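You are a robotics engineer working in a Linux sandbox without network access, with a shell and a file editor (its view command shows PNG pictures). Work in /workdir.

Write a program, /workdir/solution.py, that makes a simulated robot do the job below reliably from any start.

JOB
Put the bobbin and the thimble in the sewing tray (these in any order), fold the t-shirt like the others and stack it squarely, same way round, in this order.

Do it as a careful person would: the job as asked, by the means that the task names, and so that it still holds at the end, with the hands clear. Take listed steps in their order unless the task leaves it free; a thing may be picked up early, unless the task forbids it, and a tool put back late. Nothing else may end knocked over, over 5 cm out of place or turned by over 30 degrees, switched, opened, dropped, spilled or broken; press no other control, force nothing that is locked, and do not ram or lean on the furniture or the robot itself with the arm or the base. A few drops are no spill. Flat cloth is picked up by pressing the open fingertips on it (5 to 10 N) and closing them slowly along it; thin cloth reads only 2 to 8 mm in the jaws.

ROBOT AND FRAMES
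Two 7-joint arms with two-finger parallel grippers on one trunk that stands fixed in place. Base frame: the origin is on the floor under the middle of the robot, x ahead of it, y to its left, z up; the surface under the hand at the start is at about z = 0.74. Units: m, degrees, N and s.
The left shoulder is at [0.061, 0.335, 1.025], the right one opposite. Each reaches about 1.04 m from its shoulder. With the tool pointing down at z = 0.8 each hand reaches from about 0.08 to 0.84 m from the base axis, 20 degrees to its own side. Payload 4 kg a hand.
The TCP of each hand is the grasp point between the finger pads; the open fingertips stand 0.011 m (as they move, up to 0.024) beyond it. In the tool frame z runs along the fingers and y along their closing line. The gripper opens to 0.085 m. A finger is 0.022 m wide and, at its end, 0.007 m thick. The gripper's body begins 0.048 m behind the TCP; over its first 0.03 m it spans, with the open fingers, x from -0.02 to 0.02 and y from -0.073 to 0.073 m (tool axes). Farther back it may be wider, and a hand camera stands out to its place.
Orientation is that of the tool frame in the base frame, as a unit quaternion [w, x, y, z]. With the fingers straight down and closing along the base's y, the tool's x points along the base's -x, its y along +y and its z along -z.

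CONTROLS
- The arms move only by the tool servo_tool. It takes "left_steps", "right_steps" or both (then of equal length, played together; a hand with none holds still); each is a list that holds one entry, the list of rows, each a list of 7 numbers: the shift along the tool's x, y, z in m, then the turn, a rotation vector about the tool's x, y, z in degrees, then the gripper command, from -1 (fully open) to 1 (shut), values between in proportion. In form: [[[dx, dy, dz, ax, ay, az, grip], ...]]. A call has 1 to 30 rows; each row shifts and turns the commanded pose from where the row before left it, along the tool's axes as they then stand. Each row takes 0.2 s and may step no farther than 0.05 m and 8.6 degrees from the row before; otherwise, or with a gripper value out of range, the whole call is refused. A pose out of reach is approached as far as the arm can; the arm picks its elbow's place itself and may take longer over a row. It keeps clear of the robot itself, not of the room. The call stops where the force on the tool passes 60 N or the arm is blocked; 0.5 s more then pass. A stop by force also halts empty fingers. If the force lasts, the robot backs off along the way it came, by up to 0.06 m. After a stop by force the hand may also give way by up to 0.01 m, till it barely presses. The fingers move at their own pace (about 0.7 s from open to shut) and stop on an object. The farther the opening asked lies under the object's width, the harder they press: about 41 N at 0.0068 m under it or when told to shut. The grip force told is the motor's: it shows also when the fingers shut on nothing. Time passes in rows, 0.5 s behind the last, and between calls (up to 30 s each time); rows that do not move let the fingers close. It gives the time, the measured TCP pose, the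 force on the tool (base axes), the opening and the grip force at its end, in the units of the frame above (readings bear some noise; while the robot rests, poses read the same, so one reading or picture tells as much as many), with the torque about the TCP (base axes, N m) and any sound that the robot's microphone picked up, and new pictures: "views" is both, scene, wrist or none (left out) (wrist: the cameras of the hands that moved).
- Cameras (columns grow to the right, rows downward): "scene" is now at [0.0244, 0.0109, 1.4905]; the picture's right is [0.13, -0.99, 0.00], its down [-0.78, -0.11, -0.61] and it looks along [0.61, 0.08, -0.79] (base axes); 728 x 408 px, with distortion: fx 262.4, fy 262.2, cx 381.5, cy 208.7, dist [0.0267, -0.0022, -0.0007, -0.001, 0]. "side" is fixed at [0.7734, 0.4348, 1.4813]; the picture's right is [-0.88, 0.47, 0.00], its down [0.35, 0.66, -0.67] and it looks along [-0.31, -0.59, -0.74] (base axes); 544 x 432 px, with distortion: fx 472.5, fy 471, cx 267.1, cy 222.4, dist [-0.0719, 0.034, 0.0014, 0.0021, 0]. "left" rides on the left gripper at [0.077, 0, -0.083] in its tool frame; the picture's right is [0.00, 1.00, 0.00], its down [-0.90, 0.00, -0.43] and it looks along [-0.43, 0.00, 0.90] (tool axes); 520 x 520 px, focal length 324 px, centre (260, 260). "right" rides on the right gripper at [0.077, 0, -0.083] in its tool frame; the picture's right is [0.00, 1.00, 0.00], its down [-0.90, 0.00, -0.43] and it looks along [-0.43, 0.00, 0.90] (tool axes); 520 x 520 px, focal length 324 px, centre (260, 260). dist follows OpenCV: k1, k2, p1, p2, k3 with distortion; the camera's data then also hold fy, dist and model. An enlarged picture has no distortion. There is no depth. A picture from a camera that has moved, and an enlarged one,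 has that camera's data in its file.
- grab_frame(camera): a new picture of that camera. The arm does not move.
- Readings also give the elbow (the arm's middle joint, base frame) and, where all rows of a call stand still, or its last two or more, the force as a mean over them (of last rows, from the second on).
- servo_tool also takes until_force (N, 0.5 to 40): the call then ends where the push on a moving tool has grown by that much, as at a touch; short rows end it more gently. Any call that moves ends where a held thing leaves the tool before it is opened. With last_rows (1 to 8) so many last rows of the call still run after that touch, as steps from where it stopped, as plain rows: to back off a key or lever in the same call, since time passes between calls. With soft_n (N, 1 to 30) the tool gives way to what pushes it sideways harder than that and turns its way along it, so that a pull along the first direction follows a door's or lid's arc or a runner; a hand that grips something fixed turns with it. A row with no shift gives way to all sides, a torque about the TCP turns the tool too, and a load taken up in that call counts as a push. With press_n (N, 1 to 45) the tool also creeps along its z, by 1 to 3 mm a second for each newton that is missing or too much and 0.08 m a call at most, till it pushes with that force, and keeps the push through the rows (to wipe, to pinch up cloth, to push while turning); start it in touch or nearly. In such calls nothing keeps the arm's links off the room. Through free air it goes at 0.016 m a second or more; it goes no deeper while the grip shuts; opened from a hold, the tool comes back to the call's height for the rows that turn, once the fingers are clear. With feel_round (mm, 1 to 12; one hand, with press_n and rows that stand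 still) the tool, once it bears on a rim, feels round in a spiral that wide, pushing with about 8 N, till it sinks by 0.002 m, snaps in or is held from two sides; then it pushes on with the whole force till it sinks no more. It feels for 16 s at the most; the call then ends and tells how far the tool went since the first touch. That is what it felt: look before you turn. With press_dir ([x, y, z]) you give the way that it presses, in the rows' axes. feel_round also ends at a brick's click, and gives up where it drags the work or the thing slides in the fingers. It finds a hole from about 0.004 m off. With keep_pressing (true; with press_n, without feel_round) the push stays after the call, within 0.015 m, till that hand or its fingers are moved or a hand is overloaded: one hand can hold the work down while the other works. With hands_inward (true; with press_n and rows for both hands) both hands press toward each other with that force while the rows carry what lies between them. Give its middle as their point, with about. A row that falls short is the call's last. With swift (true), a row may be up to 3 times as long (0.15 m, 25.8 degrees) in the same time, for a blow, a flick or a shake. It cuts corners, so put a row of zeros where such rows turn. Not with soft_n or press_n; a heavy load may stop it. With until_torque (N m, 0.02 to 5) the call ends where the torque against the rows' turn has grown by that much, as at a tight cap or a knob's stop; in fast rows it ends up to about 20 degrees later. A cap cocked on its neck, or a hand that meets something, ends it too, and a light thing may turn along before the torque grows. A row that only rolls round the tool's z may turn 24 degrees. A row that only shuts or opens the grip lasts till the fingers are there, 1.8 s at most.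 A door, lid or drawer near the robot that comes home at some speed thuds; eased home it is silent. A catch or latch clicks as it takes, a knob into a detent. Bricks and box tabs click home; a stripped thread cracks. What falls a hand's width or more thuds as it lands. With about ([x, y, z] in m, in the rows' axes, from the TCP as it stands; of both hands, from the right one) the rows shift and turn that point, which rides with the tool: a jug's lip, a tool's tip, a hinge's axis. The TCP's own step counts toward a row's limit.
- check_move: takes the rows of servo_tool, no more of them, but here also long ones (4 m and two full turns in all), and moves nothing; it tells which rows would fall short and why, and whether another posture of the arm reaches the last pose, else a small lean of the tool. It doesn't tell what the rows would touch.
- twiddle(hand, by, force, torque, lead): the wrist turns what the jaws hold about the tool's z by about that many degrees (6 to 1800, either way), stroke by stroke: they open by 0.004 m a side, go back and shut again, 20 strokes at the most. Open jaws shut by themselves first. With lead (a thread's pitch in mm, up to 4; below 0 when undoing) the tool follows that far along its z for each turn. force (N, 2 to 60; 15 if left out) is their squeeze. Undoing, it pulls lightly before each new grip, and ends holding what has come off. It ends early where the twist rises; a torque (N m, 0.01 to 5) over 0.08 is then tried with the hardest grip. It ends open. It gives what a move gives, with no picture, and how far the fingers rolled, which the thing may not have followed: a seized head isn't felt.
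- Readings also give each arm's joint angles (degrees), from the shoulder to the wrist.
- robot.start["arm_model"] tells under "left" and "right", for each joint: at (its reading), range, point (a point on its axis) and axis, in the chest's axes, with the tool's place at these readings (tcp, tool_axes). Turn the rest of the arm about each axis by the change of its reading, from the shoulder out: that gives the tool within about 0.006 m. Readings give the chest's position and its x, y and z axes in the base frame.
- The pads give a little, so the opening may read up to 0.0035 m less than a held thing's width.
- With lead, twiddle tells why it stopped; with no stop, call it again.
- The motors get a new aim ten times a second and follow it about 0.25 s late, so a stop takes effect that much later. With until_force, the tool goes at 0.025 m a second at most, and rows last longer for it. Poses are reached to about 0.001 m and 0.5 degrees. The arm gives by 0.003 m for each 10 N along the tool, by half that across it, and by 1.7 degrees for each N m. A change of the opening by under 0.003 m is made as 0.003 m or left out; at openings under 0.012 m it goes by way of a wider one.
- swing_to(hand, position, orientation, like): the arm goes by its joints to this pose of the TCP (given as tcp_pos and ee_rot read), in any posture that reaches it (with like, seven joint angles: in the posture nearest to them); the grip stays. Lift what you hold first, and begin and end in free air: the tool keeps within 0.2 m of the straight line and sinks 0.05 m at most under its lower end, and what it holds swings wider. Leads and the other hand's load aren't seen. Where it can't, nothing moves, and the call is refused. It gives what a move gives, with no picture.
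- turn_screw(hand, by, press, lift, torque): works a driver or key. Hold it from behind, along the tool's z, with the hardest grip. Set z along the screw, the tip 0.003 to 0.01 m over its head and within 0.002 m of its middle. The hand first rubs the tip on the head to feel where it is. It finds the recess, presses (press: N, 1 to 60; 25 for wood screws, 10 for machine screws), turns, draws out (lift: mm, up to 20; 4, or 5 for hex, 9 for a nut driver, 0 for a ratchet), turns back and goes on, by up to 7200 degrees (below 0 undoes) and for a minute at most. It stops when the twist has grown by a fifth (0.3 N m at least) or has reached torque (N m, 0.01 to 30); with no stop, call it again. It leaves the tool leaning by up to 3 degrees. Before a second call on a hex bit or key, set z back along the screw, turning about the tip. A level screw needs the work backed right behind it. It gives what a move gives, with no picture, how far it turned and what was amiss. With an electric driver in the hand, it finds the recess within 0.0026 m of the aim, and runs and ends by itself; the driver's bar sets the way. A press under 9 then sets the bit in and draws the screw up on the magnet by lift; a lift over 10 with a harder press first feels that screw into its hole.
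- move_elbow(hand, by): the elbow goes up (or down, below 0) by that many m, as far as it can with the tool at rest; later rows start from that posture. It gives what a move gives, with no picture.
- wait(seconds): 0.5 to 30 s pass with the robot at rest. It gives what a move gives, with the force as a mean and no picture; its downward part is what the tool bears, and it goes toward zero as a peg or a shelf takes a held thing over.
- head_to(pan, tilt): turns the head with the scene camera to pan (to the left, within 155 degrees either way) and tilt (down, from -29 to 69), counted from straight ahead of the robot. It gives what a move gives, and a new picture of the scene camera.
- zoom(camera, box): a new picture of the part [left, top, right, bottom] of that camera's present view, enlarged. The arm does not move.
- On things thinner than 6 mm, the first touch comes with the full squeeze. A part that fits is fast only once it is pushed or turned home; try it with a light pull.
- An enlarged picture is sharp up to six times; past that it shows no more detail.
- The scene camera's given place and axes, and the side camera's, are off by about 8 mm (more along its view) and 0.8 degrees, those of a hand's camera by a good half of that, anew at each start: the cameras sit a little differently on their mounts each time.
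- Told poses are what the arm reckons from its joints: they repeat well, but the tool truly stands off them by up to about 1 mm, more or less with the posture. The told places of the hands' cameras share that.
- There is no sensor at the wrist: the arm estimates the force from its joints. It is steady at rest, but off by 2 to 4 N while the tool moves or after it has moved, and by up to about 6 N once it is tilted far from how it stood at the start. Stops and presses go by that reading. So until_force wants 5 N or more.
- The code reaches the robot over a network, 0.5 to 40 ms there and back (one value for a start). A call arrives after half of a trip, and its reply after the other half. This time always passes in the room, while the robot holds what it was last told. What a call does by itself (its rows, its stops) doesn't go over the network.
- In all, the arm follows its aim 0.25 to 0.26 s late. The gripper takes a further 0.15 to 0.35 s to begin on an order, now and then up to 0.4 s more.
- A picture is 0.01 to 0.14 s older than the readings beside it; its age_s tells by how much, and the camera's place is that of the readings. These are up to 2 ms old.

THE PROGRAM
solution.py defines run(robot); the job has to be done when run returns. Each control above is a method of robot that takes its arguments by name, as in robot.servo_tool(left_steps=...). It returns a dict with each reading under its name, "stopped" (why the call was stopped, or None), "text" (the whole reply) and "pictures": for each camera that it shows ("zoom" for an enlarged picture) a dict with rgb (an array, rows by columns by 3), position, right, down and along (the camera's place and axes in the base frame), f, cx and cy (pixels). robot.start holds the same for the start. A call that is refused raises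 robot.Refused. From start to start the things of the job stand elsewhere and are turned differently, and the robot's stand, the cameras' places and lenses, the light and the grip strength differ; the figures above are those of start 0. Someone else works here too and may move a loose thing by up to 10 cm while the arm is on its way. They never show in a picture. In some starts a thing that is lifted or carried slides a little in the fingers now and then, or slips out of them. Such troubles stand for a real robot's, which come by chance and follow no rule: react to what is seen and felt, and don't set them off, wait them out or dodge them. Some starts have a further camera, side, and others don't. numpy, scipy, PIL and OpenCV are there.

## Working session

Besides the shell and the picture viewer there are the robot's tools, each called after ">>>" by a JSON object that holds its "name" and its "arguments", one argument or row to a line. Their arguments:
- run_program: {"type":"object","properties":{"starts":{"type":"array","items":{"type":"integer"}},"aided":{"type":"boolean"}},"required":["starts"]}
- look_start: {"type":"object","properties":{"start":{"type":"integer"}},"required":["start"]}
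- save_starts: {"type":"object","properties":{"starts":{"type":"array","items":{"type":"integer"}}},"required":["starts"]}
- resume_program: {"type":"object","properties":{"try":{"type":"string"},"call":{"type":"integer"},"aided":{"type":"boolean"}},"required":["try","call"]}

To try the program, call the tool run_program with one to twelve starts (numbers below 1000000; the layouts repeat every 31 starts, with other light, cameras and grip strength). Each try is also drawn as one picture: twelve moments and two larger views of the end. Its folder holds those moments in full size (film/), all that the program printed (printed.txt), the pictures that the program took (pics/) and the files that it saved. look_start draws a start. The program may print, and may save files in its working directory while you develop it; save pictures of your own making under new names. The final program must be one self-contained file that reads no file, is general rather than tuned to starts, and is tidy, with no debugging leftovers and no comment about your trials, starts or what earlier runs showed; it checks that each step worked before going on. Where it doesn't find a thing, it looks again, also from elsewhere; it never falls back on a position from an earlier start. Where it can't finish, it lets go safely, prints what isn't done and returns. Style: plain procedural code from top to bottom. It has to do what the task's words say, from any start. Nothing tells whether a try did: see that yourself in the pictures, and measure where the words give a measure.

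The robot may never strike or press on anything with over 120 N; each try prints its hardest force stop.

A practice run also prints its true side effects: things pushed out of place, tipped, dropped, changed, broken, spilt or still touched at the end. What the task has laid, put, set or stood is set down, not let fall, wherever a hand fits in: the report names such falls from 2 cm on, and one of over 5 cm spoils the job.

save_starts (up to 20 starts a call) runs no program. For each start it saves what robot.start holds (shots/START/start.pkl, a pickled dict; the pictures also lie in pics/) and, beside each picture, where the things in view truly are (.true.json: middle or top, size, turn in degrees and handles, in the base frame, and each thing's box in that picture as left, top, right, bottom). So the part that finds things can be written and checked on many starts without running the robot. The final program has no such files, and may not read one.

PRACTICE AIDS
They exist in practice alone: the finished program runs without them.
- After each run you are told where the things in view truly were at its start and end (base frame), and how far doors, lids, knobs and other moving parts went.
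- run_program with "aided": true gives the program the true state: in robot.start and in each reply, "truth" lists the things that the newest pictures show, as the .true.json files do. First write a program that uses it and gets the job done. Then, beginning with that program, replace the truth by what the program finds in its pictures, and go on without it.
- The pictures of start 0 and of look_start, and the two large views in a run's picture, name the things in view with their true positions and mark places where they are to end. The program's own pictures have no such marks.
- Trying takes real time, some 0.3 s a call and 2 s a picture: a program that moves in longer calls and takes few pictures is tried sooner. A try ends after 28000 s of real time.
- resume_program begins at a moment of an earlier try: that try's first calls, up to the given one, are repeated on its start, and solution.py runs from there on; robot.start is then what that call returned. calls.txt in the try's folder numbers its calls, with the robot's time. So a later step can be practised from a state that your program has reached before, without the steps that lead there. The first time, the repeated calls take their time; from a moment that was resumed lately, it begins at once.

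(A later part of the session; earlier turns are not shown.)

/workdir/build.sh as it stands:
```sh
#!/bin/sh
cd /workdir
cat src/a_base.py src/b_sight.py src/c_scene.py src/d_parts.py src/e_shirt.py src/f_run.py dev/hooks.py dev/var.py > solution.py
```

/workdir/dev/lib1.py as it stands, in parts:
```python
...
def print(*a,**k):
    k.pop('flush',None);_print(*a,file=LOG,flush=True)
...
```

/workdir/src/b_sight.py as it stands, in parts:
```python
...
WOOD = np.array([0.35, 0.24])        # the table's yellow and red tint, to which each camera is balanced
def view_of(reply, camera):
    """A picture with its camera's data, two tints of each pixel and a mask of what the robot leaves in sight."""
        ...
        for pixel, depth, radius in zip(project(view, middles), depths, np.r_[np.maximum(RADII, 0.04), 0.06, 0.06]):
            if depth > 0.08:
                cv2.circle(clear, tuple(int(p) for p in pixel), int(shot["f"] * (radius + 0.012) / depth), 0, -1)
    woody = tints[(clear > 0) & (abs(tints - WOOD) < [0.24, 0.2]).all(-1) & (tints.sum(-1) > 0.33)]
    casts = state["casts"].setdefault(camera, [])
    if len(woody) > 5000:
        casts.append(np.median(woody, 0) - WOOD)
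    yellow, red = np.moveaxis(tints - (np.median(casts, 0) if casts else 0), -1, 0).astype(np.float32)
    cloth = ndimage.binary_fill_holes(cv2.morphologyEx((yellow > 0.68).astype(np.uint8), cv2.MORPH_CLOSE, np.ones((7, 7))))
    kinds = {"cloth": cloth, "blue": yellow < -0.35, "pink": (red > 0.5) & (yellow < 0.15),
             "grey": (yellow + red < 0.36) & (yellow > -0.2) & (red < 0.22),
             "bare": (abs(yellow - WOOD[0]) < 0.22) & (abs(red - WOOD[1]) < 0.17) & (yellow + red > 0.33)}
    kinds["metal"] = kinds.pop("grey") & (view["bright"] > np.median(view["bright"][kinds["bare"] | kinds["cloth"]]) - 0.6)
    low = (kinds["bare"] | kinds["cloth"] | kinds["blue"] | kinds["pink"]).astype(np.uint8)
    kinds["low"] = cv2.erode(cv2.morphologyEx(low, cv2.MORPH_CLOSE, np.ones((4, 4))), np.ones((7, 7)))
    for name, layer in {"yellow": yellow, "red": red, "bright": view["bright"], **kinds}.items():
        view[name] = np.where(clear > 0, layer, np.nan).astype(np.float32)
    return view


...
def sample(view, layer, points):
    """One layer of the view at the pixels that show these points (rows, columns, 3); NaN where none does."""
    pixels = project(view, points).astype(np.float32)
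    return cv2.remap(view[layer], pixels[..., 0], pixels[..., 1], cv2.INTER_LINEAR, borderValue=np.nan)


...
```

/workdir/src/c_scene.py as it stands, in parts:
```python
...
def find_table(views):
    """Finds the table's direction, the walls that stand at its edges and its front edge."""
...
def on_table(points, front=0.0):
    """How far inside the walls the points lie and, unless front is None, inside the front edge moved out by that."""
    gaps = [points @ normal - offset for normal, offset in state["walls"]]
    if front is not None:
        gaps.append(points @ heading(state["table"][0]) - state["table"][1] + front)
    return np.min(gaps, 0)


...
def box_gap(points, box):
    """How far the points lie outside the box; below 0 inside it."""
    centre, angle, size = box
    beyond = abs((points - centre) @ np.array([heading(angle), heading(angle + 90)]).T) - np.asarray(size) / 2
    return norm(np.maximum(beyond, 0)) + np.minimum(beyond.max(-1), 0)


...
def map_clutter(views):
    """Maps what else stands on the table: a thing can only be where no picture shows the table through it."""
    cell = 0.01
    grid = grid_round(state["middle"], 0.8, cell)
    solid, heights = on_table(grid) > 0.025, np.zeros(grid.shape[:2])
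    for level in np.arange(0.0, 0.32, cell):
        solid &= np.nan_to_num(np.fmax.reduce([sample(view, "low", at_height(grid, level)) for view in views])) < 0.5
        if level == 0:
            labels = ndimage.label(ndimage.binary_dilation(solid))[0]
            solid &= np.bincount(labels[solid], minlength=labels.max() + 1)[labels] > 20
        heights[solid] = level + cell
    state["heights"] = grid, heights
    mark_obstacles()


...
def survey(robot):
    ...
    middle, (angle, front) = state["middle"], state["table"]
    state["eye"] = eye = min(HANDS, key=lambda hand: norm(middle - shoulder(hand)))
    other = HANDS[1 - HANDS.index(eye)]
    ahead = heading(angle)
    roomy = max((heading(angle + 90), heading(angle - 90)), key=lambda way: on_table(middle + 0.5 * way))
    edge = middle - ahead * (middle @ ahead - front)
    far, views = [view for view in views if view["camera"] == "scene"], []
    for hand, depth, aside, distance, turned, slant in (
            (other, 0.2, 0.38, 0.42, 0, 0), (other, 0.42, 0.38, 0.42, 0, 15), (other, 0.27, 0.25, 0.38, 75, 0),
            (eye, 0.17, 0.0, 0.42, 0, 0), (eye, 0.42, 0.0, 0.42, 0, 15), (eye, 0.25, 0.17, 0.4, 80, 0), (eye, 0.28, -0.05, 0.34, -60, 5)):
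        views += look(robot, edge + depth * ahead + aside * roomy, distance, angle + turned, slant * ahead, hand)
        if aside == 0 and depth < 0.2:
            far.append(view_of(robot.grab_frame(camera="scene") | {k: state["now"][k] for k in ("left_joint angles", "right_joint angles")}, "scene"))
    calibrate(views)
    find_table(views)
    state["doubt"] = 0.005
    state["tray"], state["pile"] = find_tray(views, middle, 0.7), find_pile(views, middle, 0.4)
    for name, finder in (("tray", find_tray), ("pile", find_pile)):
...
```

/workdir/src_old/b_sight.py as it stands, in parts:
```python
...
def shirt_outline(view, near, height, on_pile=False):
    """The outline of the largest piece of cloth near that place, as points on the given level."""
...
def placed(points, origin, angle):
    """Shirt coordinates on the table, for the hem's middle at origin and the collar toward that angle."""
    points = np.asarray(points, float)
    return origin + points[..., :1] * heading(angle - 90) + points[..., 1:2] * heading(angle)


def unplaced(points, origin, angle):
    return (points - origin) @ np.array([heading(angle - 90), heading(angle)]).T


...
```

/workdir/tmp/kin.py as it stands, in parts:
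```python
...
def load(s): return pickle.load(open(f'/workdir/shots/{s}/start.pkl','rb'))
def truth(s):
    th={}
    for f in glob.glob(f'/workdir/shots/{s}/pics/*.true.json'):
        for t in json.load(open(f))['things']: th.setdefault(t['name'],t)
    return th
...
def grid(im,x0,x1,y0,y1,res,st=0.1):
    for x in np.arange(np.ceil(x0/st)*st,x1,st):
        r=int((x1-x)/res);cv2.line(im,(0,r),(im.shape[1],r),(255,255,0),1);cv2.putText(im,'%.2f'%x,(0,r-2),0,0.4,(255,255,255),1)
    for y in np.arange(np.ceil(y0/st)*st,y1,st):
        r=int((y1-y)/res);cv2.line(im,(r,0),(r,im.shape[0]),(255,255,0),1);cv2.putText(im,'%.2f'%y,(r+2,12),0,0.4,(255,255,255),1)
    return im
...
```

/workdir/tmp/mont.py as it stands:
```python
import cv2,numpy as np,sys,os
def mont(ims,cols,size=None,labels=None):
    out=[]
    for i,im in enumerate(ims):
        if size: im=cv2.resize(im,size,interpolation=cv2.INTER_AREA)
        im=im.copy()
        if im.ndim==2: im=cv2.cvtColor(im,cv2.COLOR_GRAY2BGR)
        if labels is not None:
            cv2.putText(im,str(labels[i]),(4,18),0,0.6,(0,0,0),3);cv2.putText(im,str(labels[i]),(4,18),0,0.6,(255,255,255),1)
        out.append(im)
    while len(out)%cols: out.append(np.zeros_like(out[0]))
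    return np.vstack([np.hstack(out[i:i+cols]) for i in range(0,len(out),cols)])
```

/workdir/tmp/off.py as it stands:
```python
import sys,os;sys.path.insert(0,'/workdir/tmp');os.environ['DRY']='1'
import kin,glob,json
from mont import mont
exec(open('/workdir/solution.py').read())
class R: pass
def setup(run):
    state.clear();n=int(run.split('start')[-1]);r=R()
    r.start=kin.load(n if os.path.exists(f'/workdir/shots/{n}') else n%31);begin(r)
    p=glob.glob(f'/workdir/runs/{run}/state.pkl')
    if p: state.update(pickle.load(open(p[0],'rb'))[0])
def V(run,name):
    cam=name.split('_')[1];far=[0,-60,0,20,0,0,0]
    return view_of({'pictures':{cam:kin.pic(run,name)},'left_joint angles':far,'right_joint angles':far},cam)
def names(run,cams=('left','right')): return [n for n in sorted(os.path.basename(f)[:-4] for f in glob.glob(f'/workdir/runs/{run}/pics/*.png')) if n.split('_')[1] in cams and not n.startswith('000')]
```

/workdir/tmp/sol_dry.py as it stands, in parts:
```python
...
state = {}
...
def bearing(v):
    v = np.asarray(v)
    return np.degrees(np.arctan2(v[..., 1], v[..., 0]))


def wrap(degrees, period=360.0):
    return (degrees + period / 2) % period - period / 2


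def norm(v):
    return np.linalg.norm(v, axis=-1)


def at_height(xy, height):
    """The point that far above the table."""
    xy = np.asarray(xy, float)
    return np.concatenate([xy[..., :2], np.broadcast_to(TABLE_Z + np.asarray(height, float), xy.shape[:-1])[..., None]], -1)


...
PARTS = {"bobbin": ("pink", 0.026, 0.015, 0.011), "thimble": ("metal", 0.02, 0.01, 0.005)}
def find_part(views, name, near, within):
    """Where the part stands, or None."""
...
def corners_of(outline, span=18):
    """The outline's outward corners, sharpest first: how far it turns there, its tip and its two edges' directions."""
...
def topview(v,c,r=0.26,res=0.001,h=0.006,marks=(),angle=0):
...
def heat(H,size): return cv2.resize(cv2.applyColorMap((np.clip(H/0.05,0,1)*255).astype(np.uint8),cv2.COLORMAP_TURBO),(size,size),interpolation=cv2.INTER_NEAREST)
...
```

View /workdir/tmp/a.png

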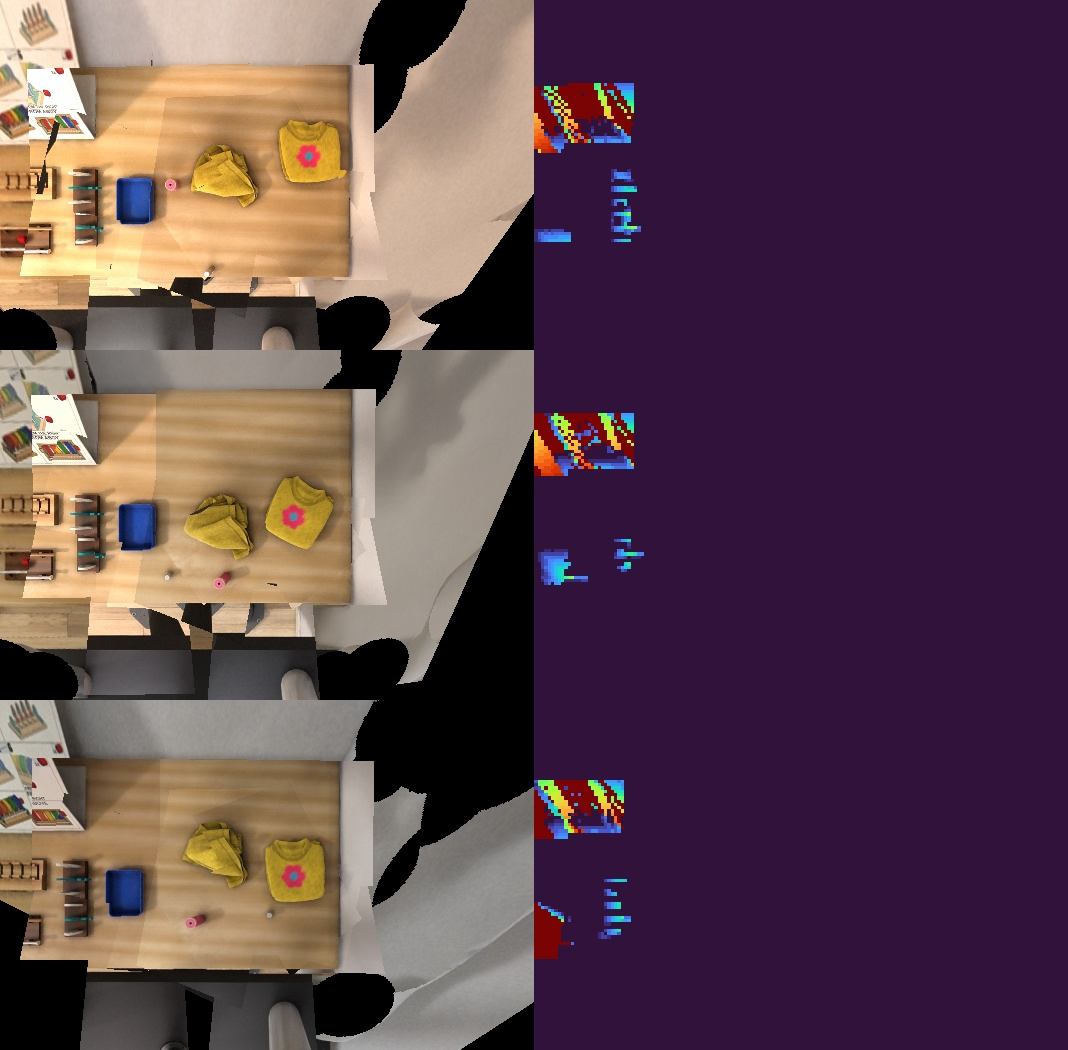

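```bash
cd /workdir && ls runs/019_start55/pics | grep png | tr '\n' ' '; cat > tmp/t10.py <<'E'
exec(open('/workdir/tmp/off.py').read())
ims=[]
for s in (55,2):
    run=f'019_start{s}';setup(run);vs=[V(run,n) for n in names(run)[:7]]
    for v in vs: ims.append(cv2.resize(v['rgb'][...,::-1],(280,280)))
    for v in vs: ims.append(cv2.resize(cv2.applyColorMap((np.clip(np.nan_to_num(v['yellow']+v['red'])/1.0,0,1)*255).astype(np.uint8),cv2.COLORMAP_TURBO),(280,280)))
cv2.imwrite('tmp/a.png',mont(ims,7))
E
python3 tmp/t10.py
```

```text
000_left.png 000_right.png 000_scene.png 000_side.png 005_left.png 008_left.png 012_left.png 016_right.png 017_scene.png 020_right.png 024_right.png 028_right.png 032_left.png 045_left.png 048_left.png 052_left.png 056_right.png 058_right.png 062_left.png 066_right.png 070_left.png 075_right.png 077_right.png 080_right.png 084_left.png 087_right.png 091_right.png 095_right.png 098_right.png 112_zoom.png 113_zoom.png 121_right.png 124_right.png 
```

View /workdir/tmp/a.png

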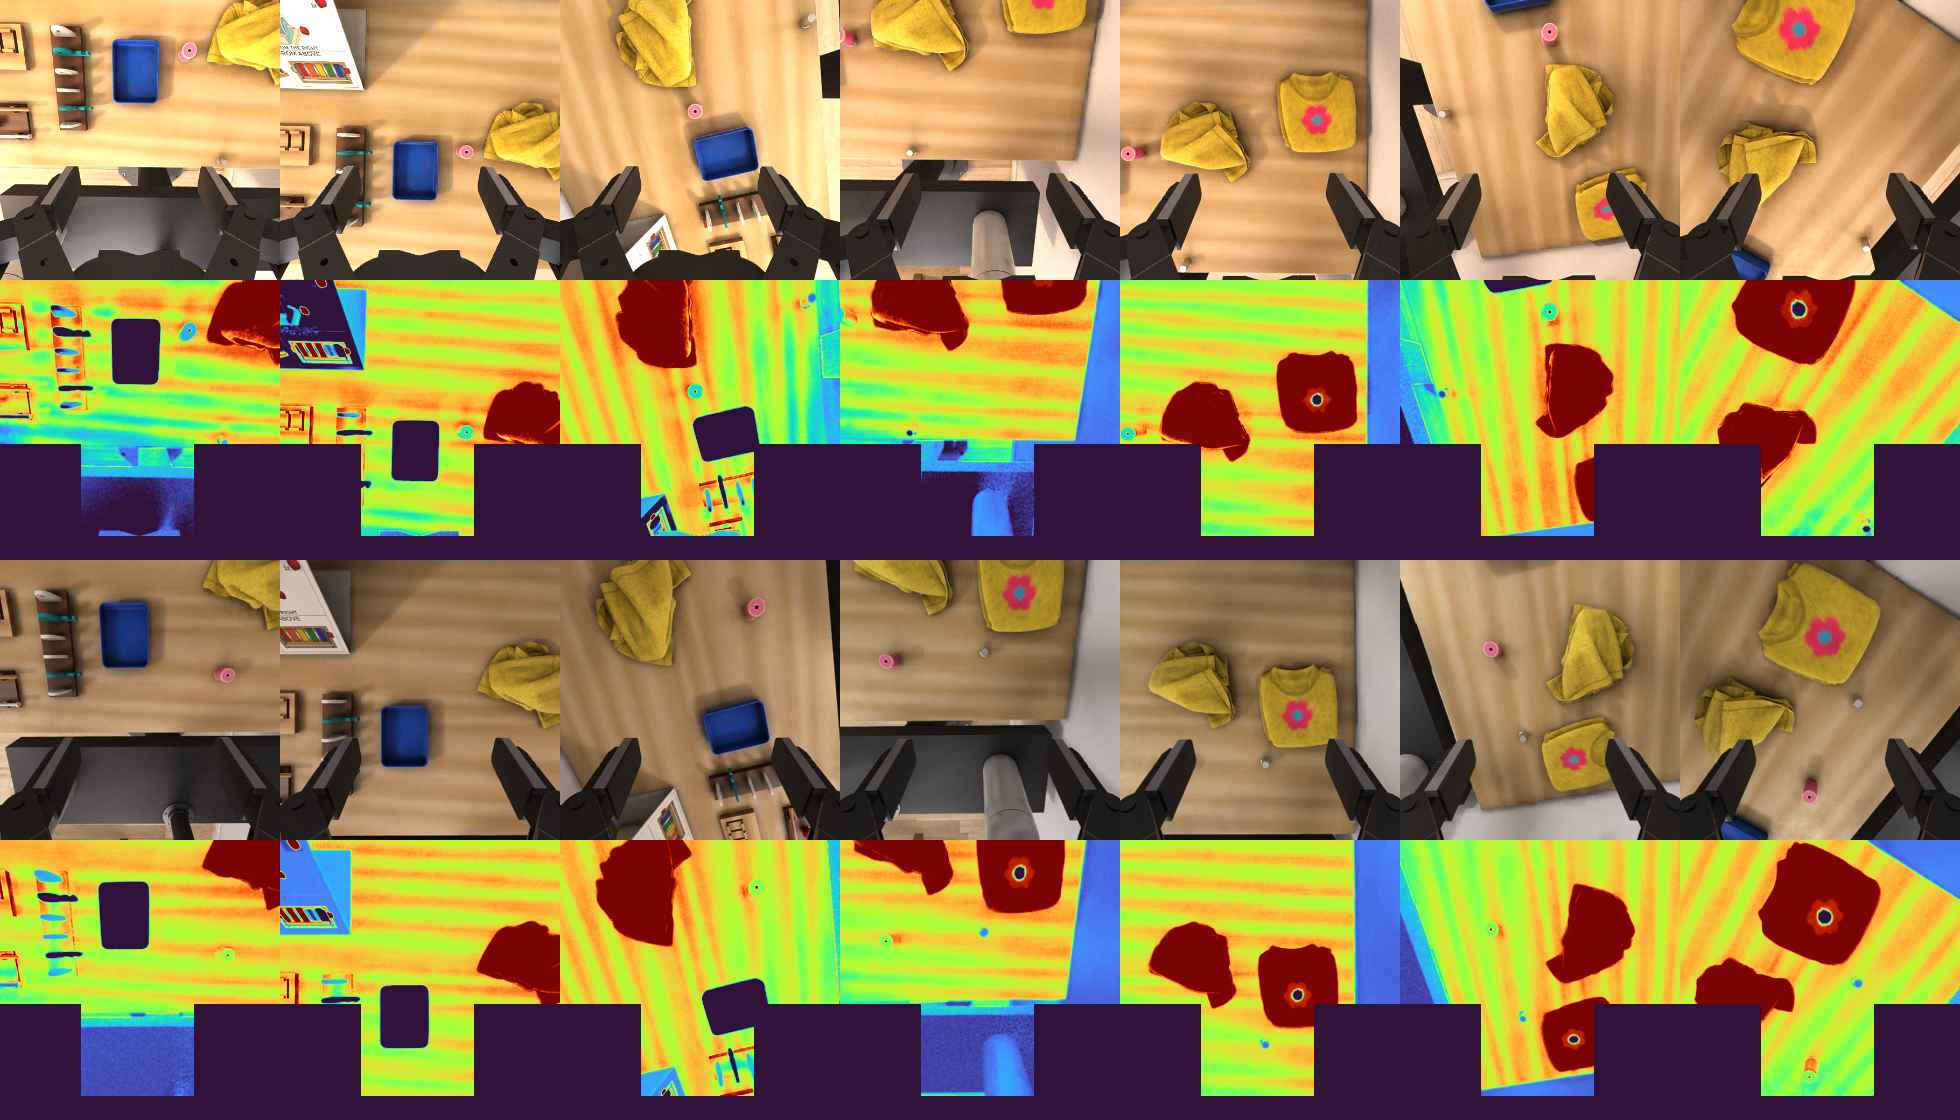

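```bash
cd /workdir && python3 - <<'E'
p='src/b_sight.py';s=open(p).read()
a=s.index('    cloth = ndimage.binary_fill_holes(');b=s.index('    for name, layer in {"yellow"')
s=s[:a]+'''    warmth, bright = yellow + red, view["bright"]
    around = cv2.medianBlur((np.clip(warmth, 0, 1) * 255).astype(np.uint8), 41) / 255
    grey = warmth < np.where(around > 0.1, np.minimum(0.6 * around, 0.36), 0.36)
    glare = (logs[..., 0] > np.log(250)) & (yellow > 0.08) & (yellow < 0.57) & ~grey
    wood = glare | (abs(yellow - WOOD[0]) < 0.22) & (abs(red - WOOD[1]) < 0.17) & (warmth > 0.33)
    cloth = ndimage.binary_dilation(yellow > 0.72, iterations=5, mask=yellow > 0.58).astype(np.uint8)
    cloth = ndimage.binary_fill_holes(cv2.morphologyEx(cloth, cv2.MORPH_CLOSE, np.ones((7, 7))))
    lit = bright > np.median(bright[wood | cloth]) - 0.62
    kinds = {"cloth": cloth, "blue": (yellow < -0.35) & (red < 0), "pink": (red - yellow > 0.36) & (red > 0.2),
             "metal": grey & lit & (yellow > -0.2) & (red < 0.22), "bare": wood & lit}
    low = (kinds["bare"] | cloth).astype(np.uint8)
    kinds["low"] = cv2.erode(cv2.morphologyEx(low, cv2.MORPH_CLOSE, np.ones((4, 4))), np.ones((7, 7)))
'''+s[b:]
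s=s.replace('{"yellow": yellow, "red": red, "bright": view["bright"], **kinds}','{"yellow": yellow, "red": red, "bright": bright, **kinds}')
open(p,'w').write(s)
p='src/c_scene.py';s=open(p).read()
a=s.index('    solid, heights = on_table(grid) > 0.025');b=s.index('    state["heights"] = grid')
s=s[:a]+'''    solid, heights = (on_table(grid) > 0.025) & (box_gap(grid, state["tray"]) > 0.02) & (box_gap(grid, state["pile"]) > 0.02), np.zeros(grid.shape[:2])
    for level in np.arange(0.0, 0.32, cell):
        solid &= np.nan_to_num(np.fmax.reduce([sample(view, "low", at_height(grid, level)) for view in views])) < 0.5
        if level == 0:
            labels = ndimage.label(ndimage.binary_dilation(solid))[0]
            solid &= np.bincount(labels[solid], minlength=labels.max() + 1)[labels] > 30
        heights[solid] = level + cell
'''+s[b:]
s=s.replace("(other, 0.42, 0.38, 0.42, 0, 15)","(other, 0.52, 0.38, 0.44, 0, 20)").replace("(eye, 0.42, 0.0, 0.42, 0, 15)","(eye, 0.52, 0.0, 0.44, 0, 20)")
open(p,'w').write(s)
E
cat > tmp/t11.py <<'E'
exec(open('/workdir/tmp/off.py').read())
import builtins
def trace(*a): L.append(a)
ims=[];N=sys.argv[1]
for run in sorted(glob.glob(f'/workdir/runs/{N}_*')):
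    run=os.path.basename(run);s=int(run.split('start')[-1]);L=[];setup(run);t=kin.truth(s if s<31 else s%31)
    state['casts']={};vs=[V(run,n) for n in names(run)[:7]];sc=[view_of(kin.load(s if os.path.exists(f'/workdir/shots/{s}') else s%31),'scene')] if os.path.exists(f'/workdir/shots/{s}') else []
    find_table(vs);map_clutter(vs+sc);ho=t.get('upright holder')
    P=[find_part(vs,n,state['middle'],0.6) for n in PARTS]
    print(s,'front %.3f'%state['table'][1],ho and round(ho['centre'][0]-0.21,3),[round(-o,3) for n,o in state['walls']],[(round(float(l[2]),2),(p-t[n]['centre'][:2]).round(3) if p is not None and n in t else p) for l,p,n in zip(L,P,PARTS)])
    g,h=state['heights'];a=topview(vs,state['middle'],0.8,0.004,0);b=heat(h[::-1,::-1]/4,len(a));m=cv2.resize((h[::-1,::-1]>0).astype(np.uint8),a.shape[:2],interpolation=0)>0;a[m]=a[m]//3+b[m]//3*2;ims.append(a[90:310,:310])
cv2.imwrite('tmp/a.png',mont(ims,6))
E
./build.sh; python3 tmp/t11.py 019
```

```text
0 front 0.403 0.402 [np.float64(0.987), np.float64(0.49)] [(0.65, array([ 0.001, -0.001])), (0.75, array([-0., -0.]))]
1 front 0.304 0.302 [np.float64(0.892), np.float64(0.495)] [(0.65, array([0.485, 0.408])), (0.78, array([0.   , 0.002]))]
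11 front 0.302 0.302 [np.float64(0.878), np.float64(0.489)] [(0.56, array([ 0.002, -0.001])), (0.78, array([-0.,  0.]))]
13 front 0.200 0.202 [np.float64(0.784), np.float64(0.49)] [(0.56, array([ 0.004, -0.   ])), (0.77, array([-0.002,  0.002]))]
2 front 0.201 0.202 [np.float64(0.773), np.float64(0.49)] [(0.66, array([ 0.001, -0.   ])), (0.86, array([-0.001,  0.002]))]
24 front 0.252 0.252 [np.float64(0.842), np.float64(0.545)] [(0.75, array([-0.   , -0.001])), (0.78, array([-0.001,  0.001]))]
3 front 0.207 0.202 [np.float64(0.787), np.float64(0.491)] [(0.64, array([ 0.001, -0.001])), (0.76, array([-0.001, -0.   ]))]
4 front 0.403 0.402 [np.float64(0.985), np.float64(0.54)] [(0.69, array([0., 0.])), (0.75, array([-0.001,  0.001]))]
5 front 0.252 0.252 [np.float64(0.84), np.float64(0.539)] [(0.66, array([0.002, 0.001])), (0.82, array([-0.001,  0.001]))]
55 front 0.252 0.252 [np.float64(0.84), np.float64(0.542)] [(0.67, array([-0.001, -0.003])), (0.78, array([-0.001,  0.001]))]
7 front 0.349 0.352 [np.float64(0.963), np.float64(0.54)] [(0.65, array([0.004, 0.002])), (0.76, array([-0.002,  0.   ]))]
9 front 0.353 0.352 [np.float64(0.941), np.float64(0.488)] [(0.65, array([ 0.002, -0.   ])), (0.79, array([-0.001,  0.001]))]
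```

View /workdir/tmp/a.png

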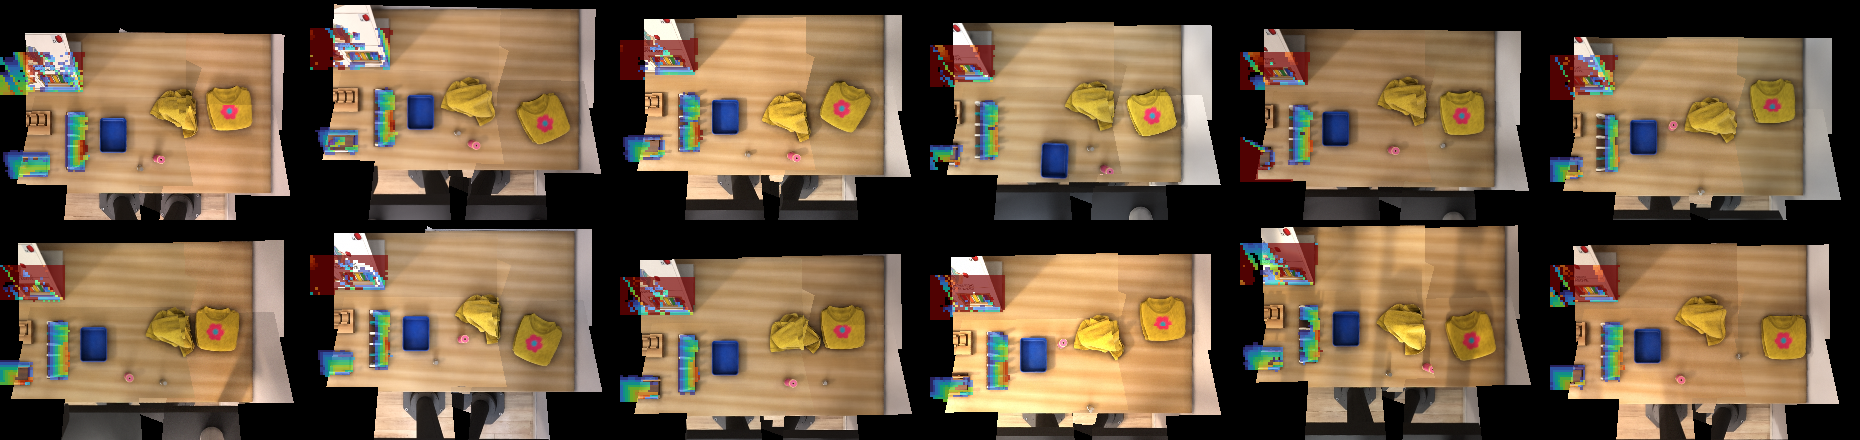

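```bash
cd /workdir && cat > tmp/t12.py <<'E'
exec(open('/workdir/tmp/off.py').read())
run='019_start24';setup(run);ims=[]
for n in names(run)[7:]:
    v=V(run,n);a=topview([v],np.array([0.48,-0.01]),0.1,0.0007,0.02);cv2.putText(a,n,(3,15),0,0.5,(255,255,255));ims.append(a)
cv2.imwrite('tmp/a.png',mont(ims,6))
E
python3 tmp/t12.py
```

```text
(no output)
```

View /workdir/tmp/a.png

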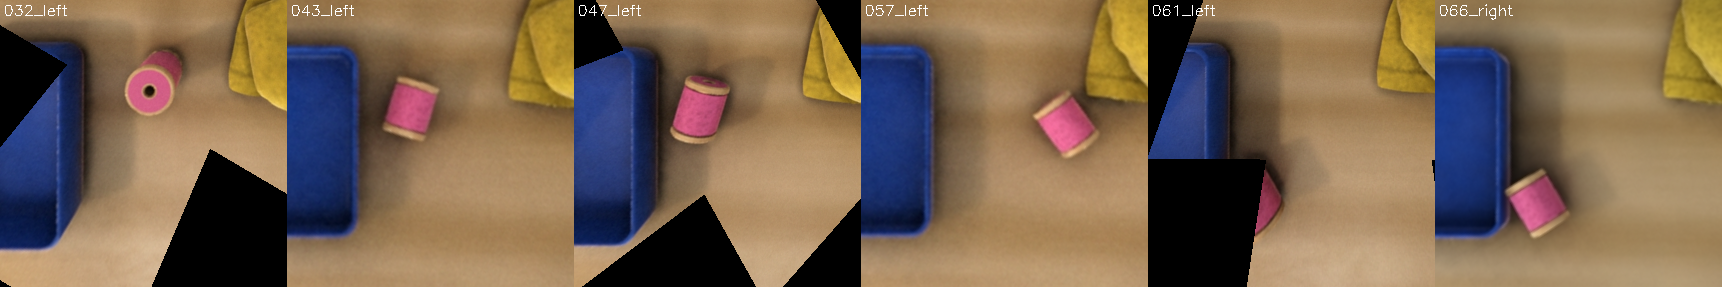

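```bash
cd /workdir && sed -i 's/glare = (logs\[..., 0\] > np.log(250)) \& (yellow > 0.08)/glare = (logs[..., 0] > np.log(250)) \& (logs[..., 2] < np.log(240)) \& (yellow > 0.08)/' src/b_sight.py && ./build.sh && cat > tmp/t13.py <<'E'
exec(open('/workdir/tmp/off.py').read())
ims=[];N=sys.argv[1]
for run in sorted(glob.glob(f'/workdir/runs/{N}_*')):
    if not glob.glob(run+'/flat_*'): continue
    run=os.path.basename(run);s=int(run.split('start')[-1]);setup(run);t=kin.truth(s%31)
    vs=[V(run,n) for n in names(run)[-4:-2]];oc=np.array(t['baby t-shirt']['own_corners'])[:,:2];hy=bearing(oc[2]-oc[1])
    o=shirt_outline(vs,oc.mean(0),0.003);cs=corners_of(o);out=[]
    for k in (1,2):
        c=min(cs,key=lambda c:norm(c[1]-oc[k]));out.append((round(c[0]),(unplaced(c[1],oc[1],hy+90)*1000).round(1),[round(wrap(e-hy)) for e in c[2]]))
    print(s,out,[round(c[0]) for c in cs])
    tip=placed((0.168,0.011),oc[1],hy+90)
    for v in vs: ims.append(topview([v],tip,0.04,0.00035,0.003,[(o[::2],(255,0,0)),([c[1] for c in cs],(0,0,255)),(tip,(0,255,0))],hy-71))
cv2.imwrite('tmp/a.png',mont(ims[:16],8))
E
python3 tmp/t13.py 019
```

```text
0 [(84, array([1.2, 5.8]), [-38, -125]), (75, array([170.3,  12. ]), [-76, -170])] [84, 75, 57, 45]
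1 [(82, array([2.3, 5. ]), [-39, -128]), (66, array([171.6,  10.2]), [-76, -177])] [82, 66, 60, 43, 36]
13 [(84, array([1.5, 6.7]), [-37, -127]), (68, array([168.2,  12.8]), [-72, -170])] [84, 68, 59, 51, 37, 35]
2 [(85, array([1.7, 6.3]), [-40, -126]), (69, array([170.6,  12. ]), [-75, -172])] [85, 69, 57, 48, 36]
3 [(85, array([1.8, 6.3]), [-42, -128]), (71, array([169.5,  13. ]), [-73, -172])] [85, 71, 57, 42, 36, 35]
4 [(83, array([0.3, 5.6]), [-38, -126]), (67, array([169.7,  12.1]), [-73, -172])] [83, 67, 59, 48, 37, 35]
5 [(82, array([2.1, 6.6]), [-39, -128]), (72, array([170. ,  13.1]), [-71, -172])] [82, 72, 54, 45, 43, 38, 36]
55 [(84, array([-0.1,  7. ]), [-37, -125]), (64, array([172.4,   7.1]), [-80, 175])] [84, 64, 54, 45, 38, 37]
7 [(83, array([0. , 6.5]), [-38, -127]), (69, array([169.7,  12.5]), [-73, -171])] [83, 69, 59, 53]
9 [(83, array([1.2, 5.8]), [-40, -126]), (73, array([169.5,  12.1]), [-75, -170])] [83, 73, 58, 45]
```

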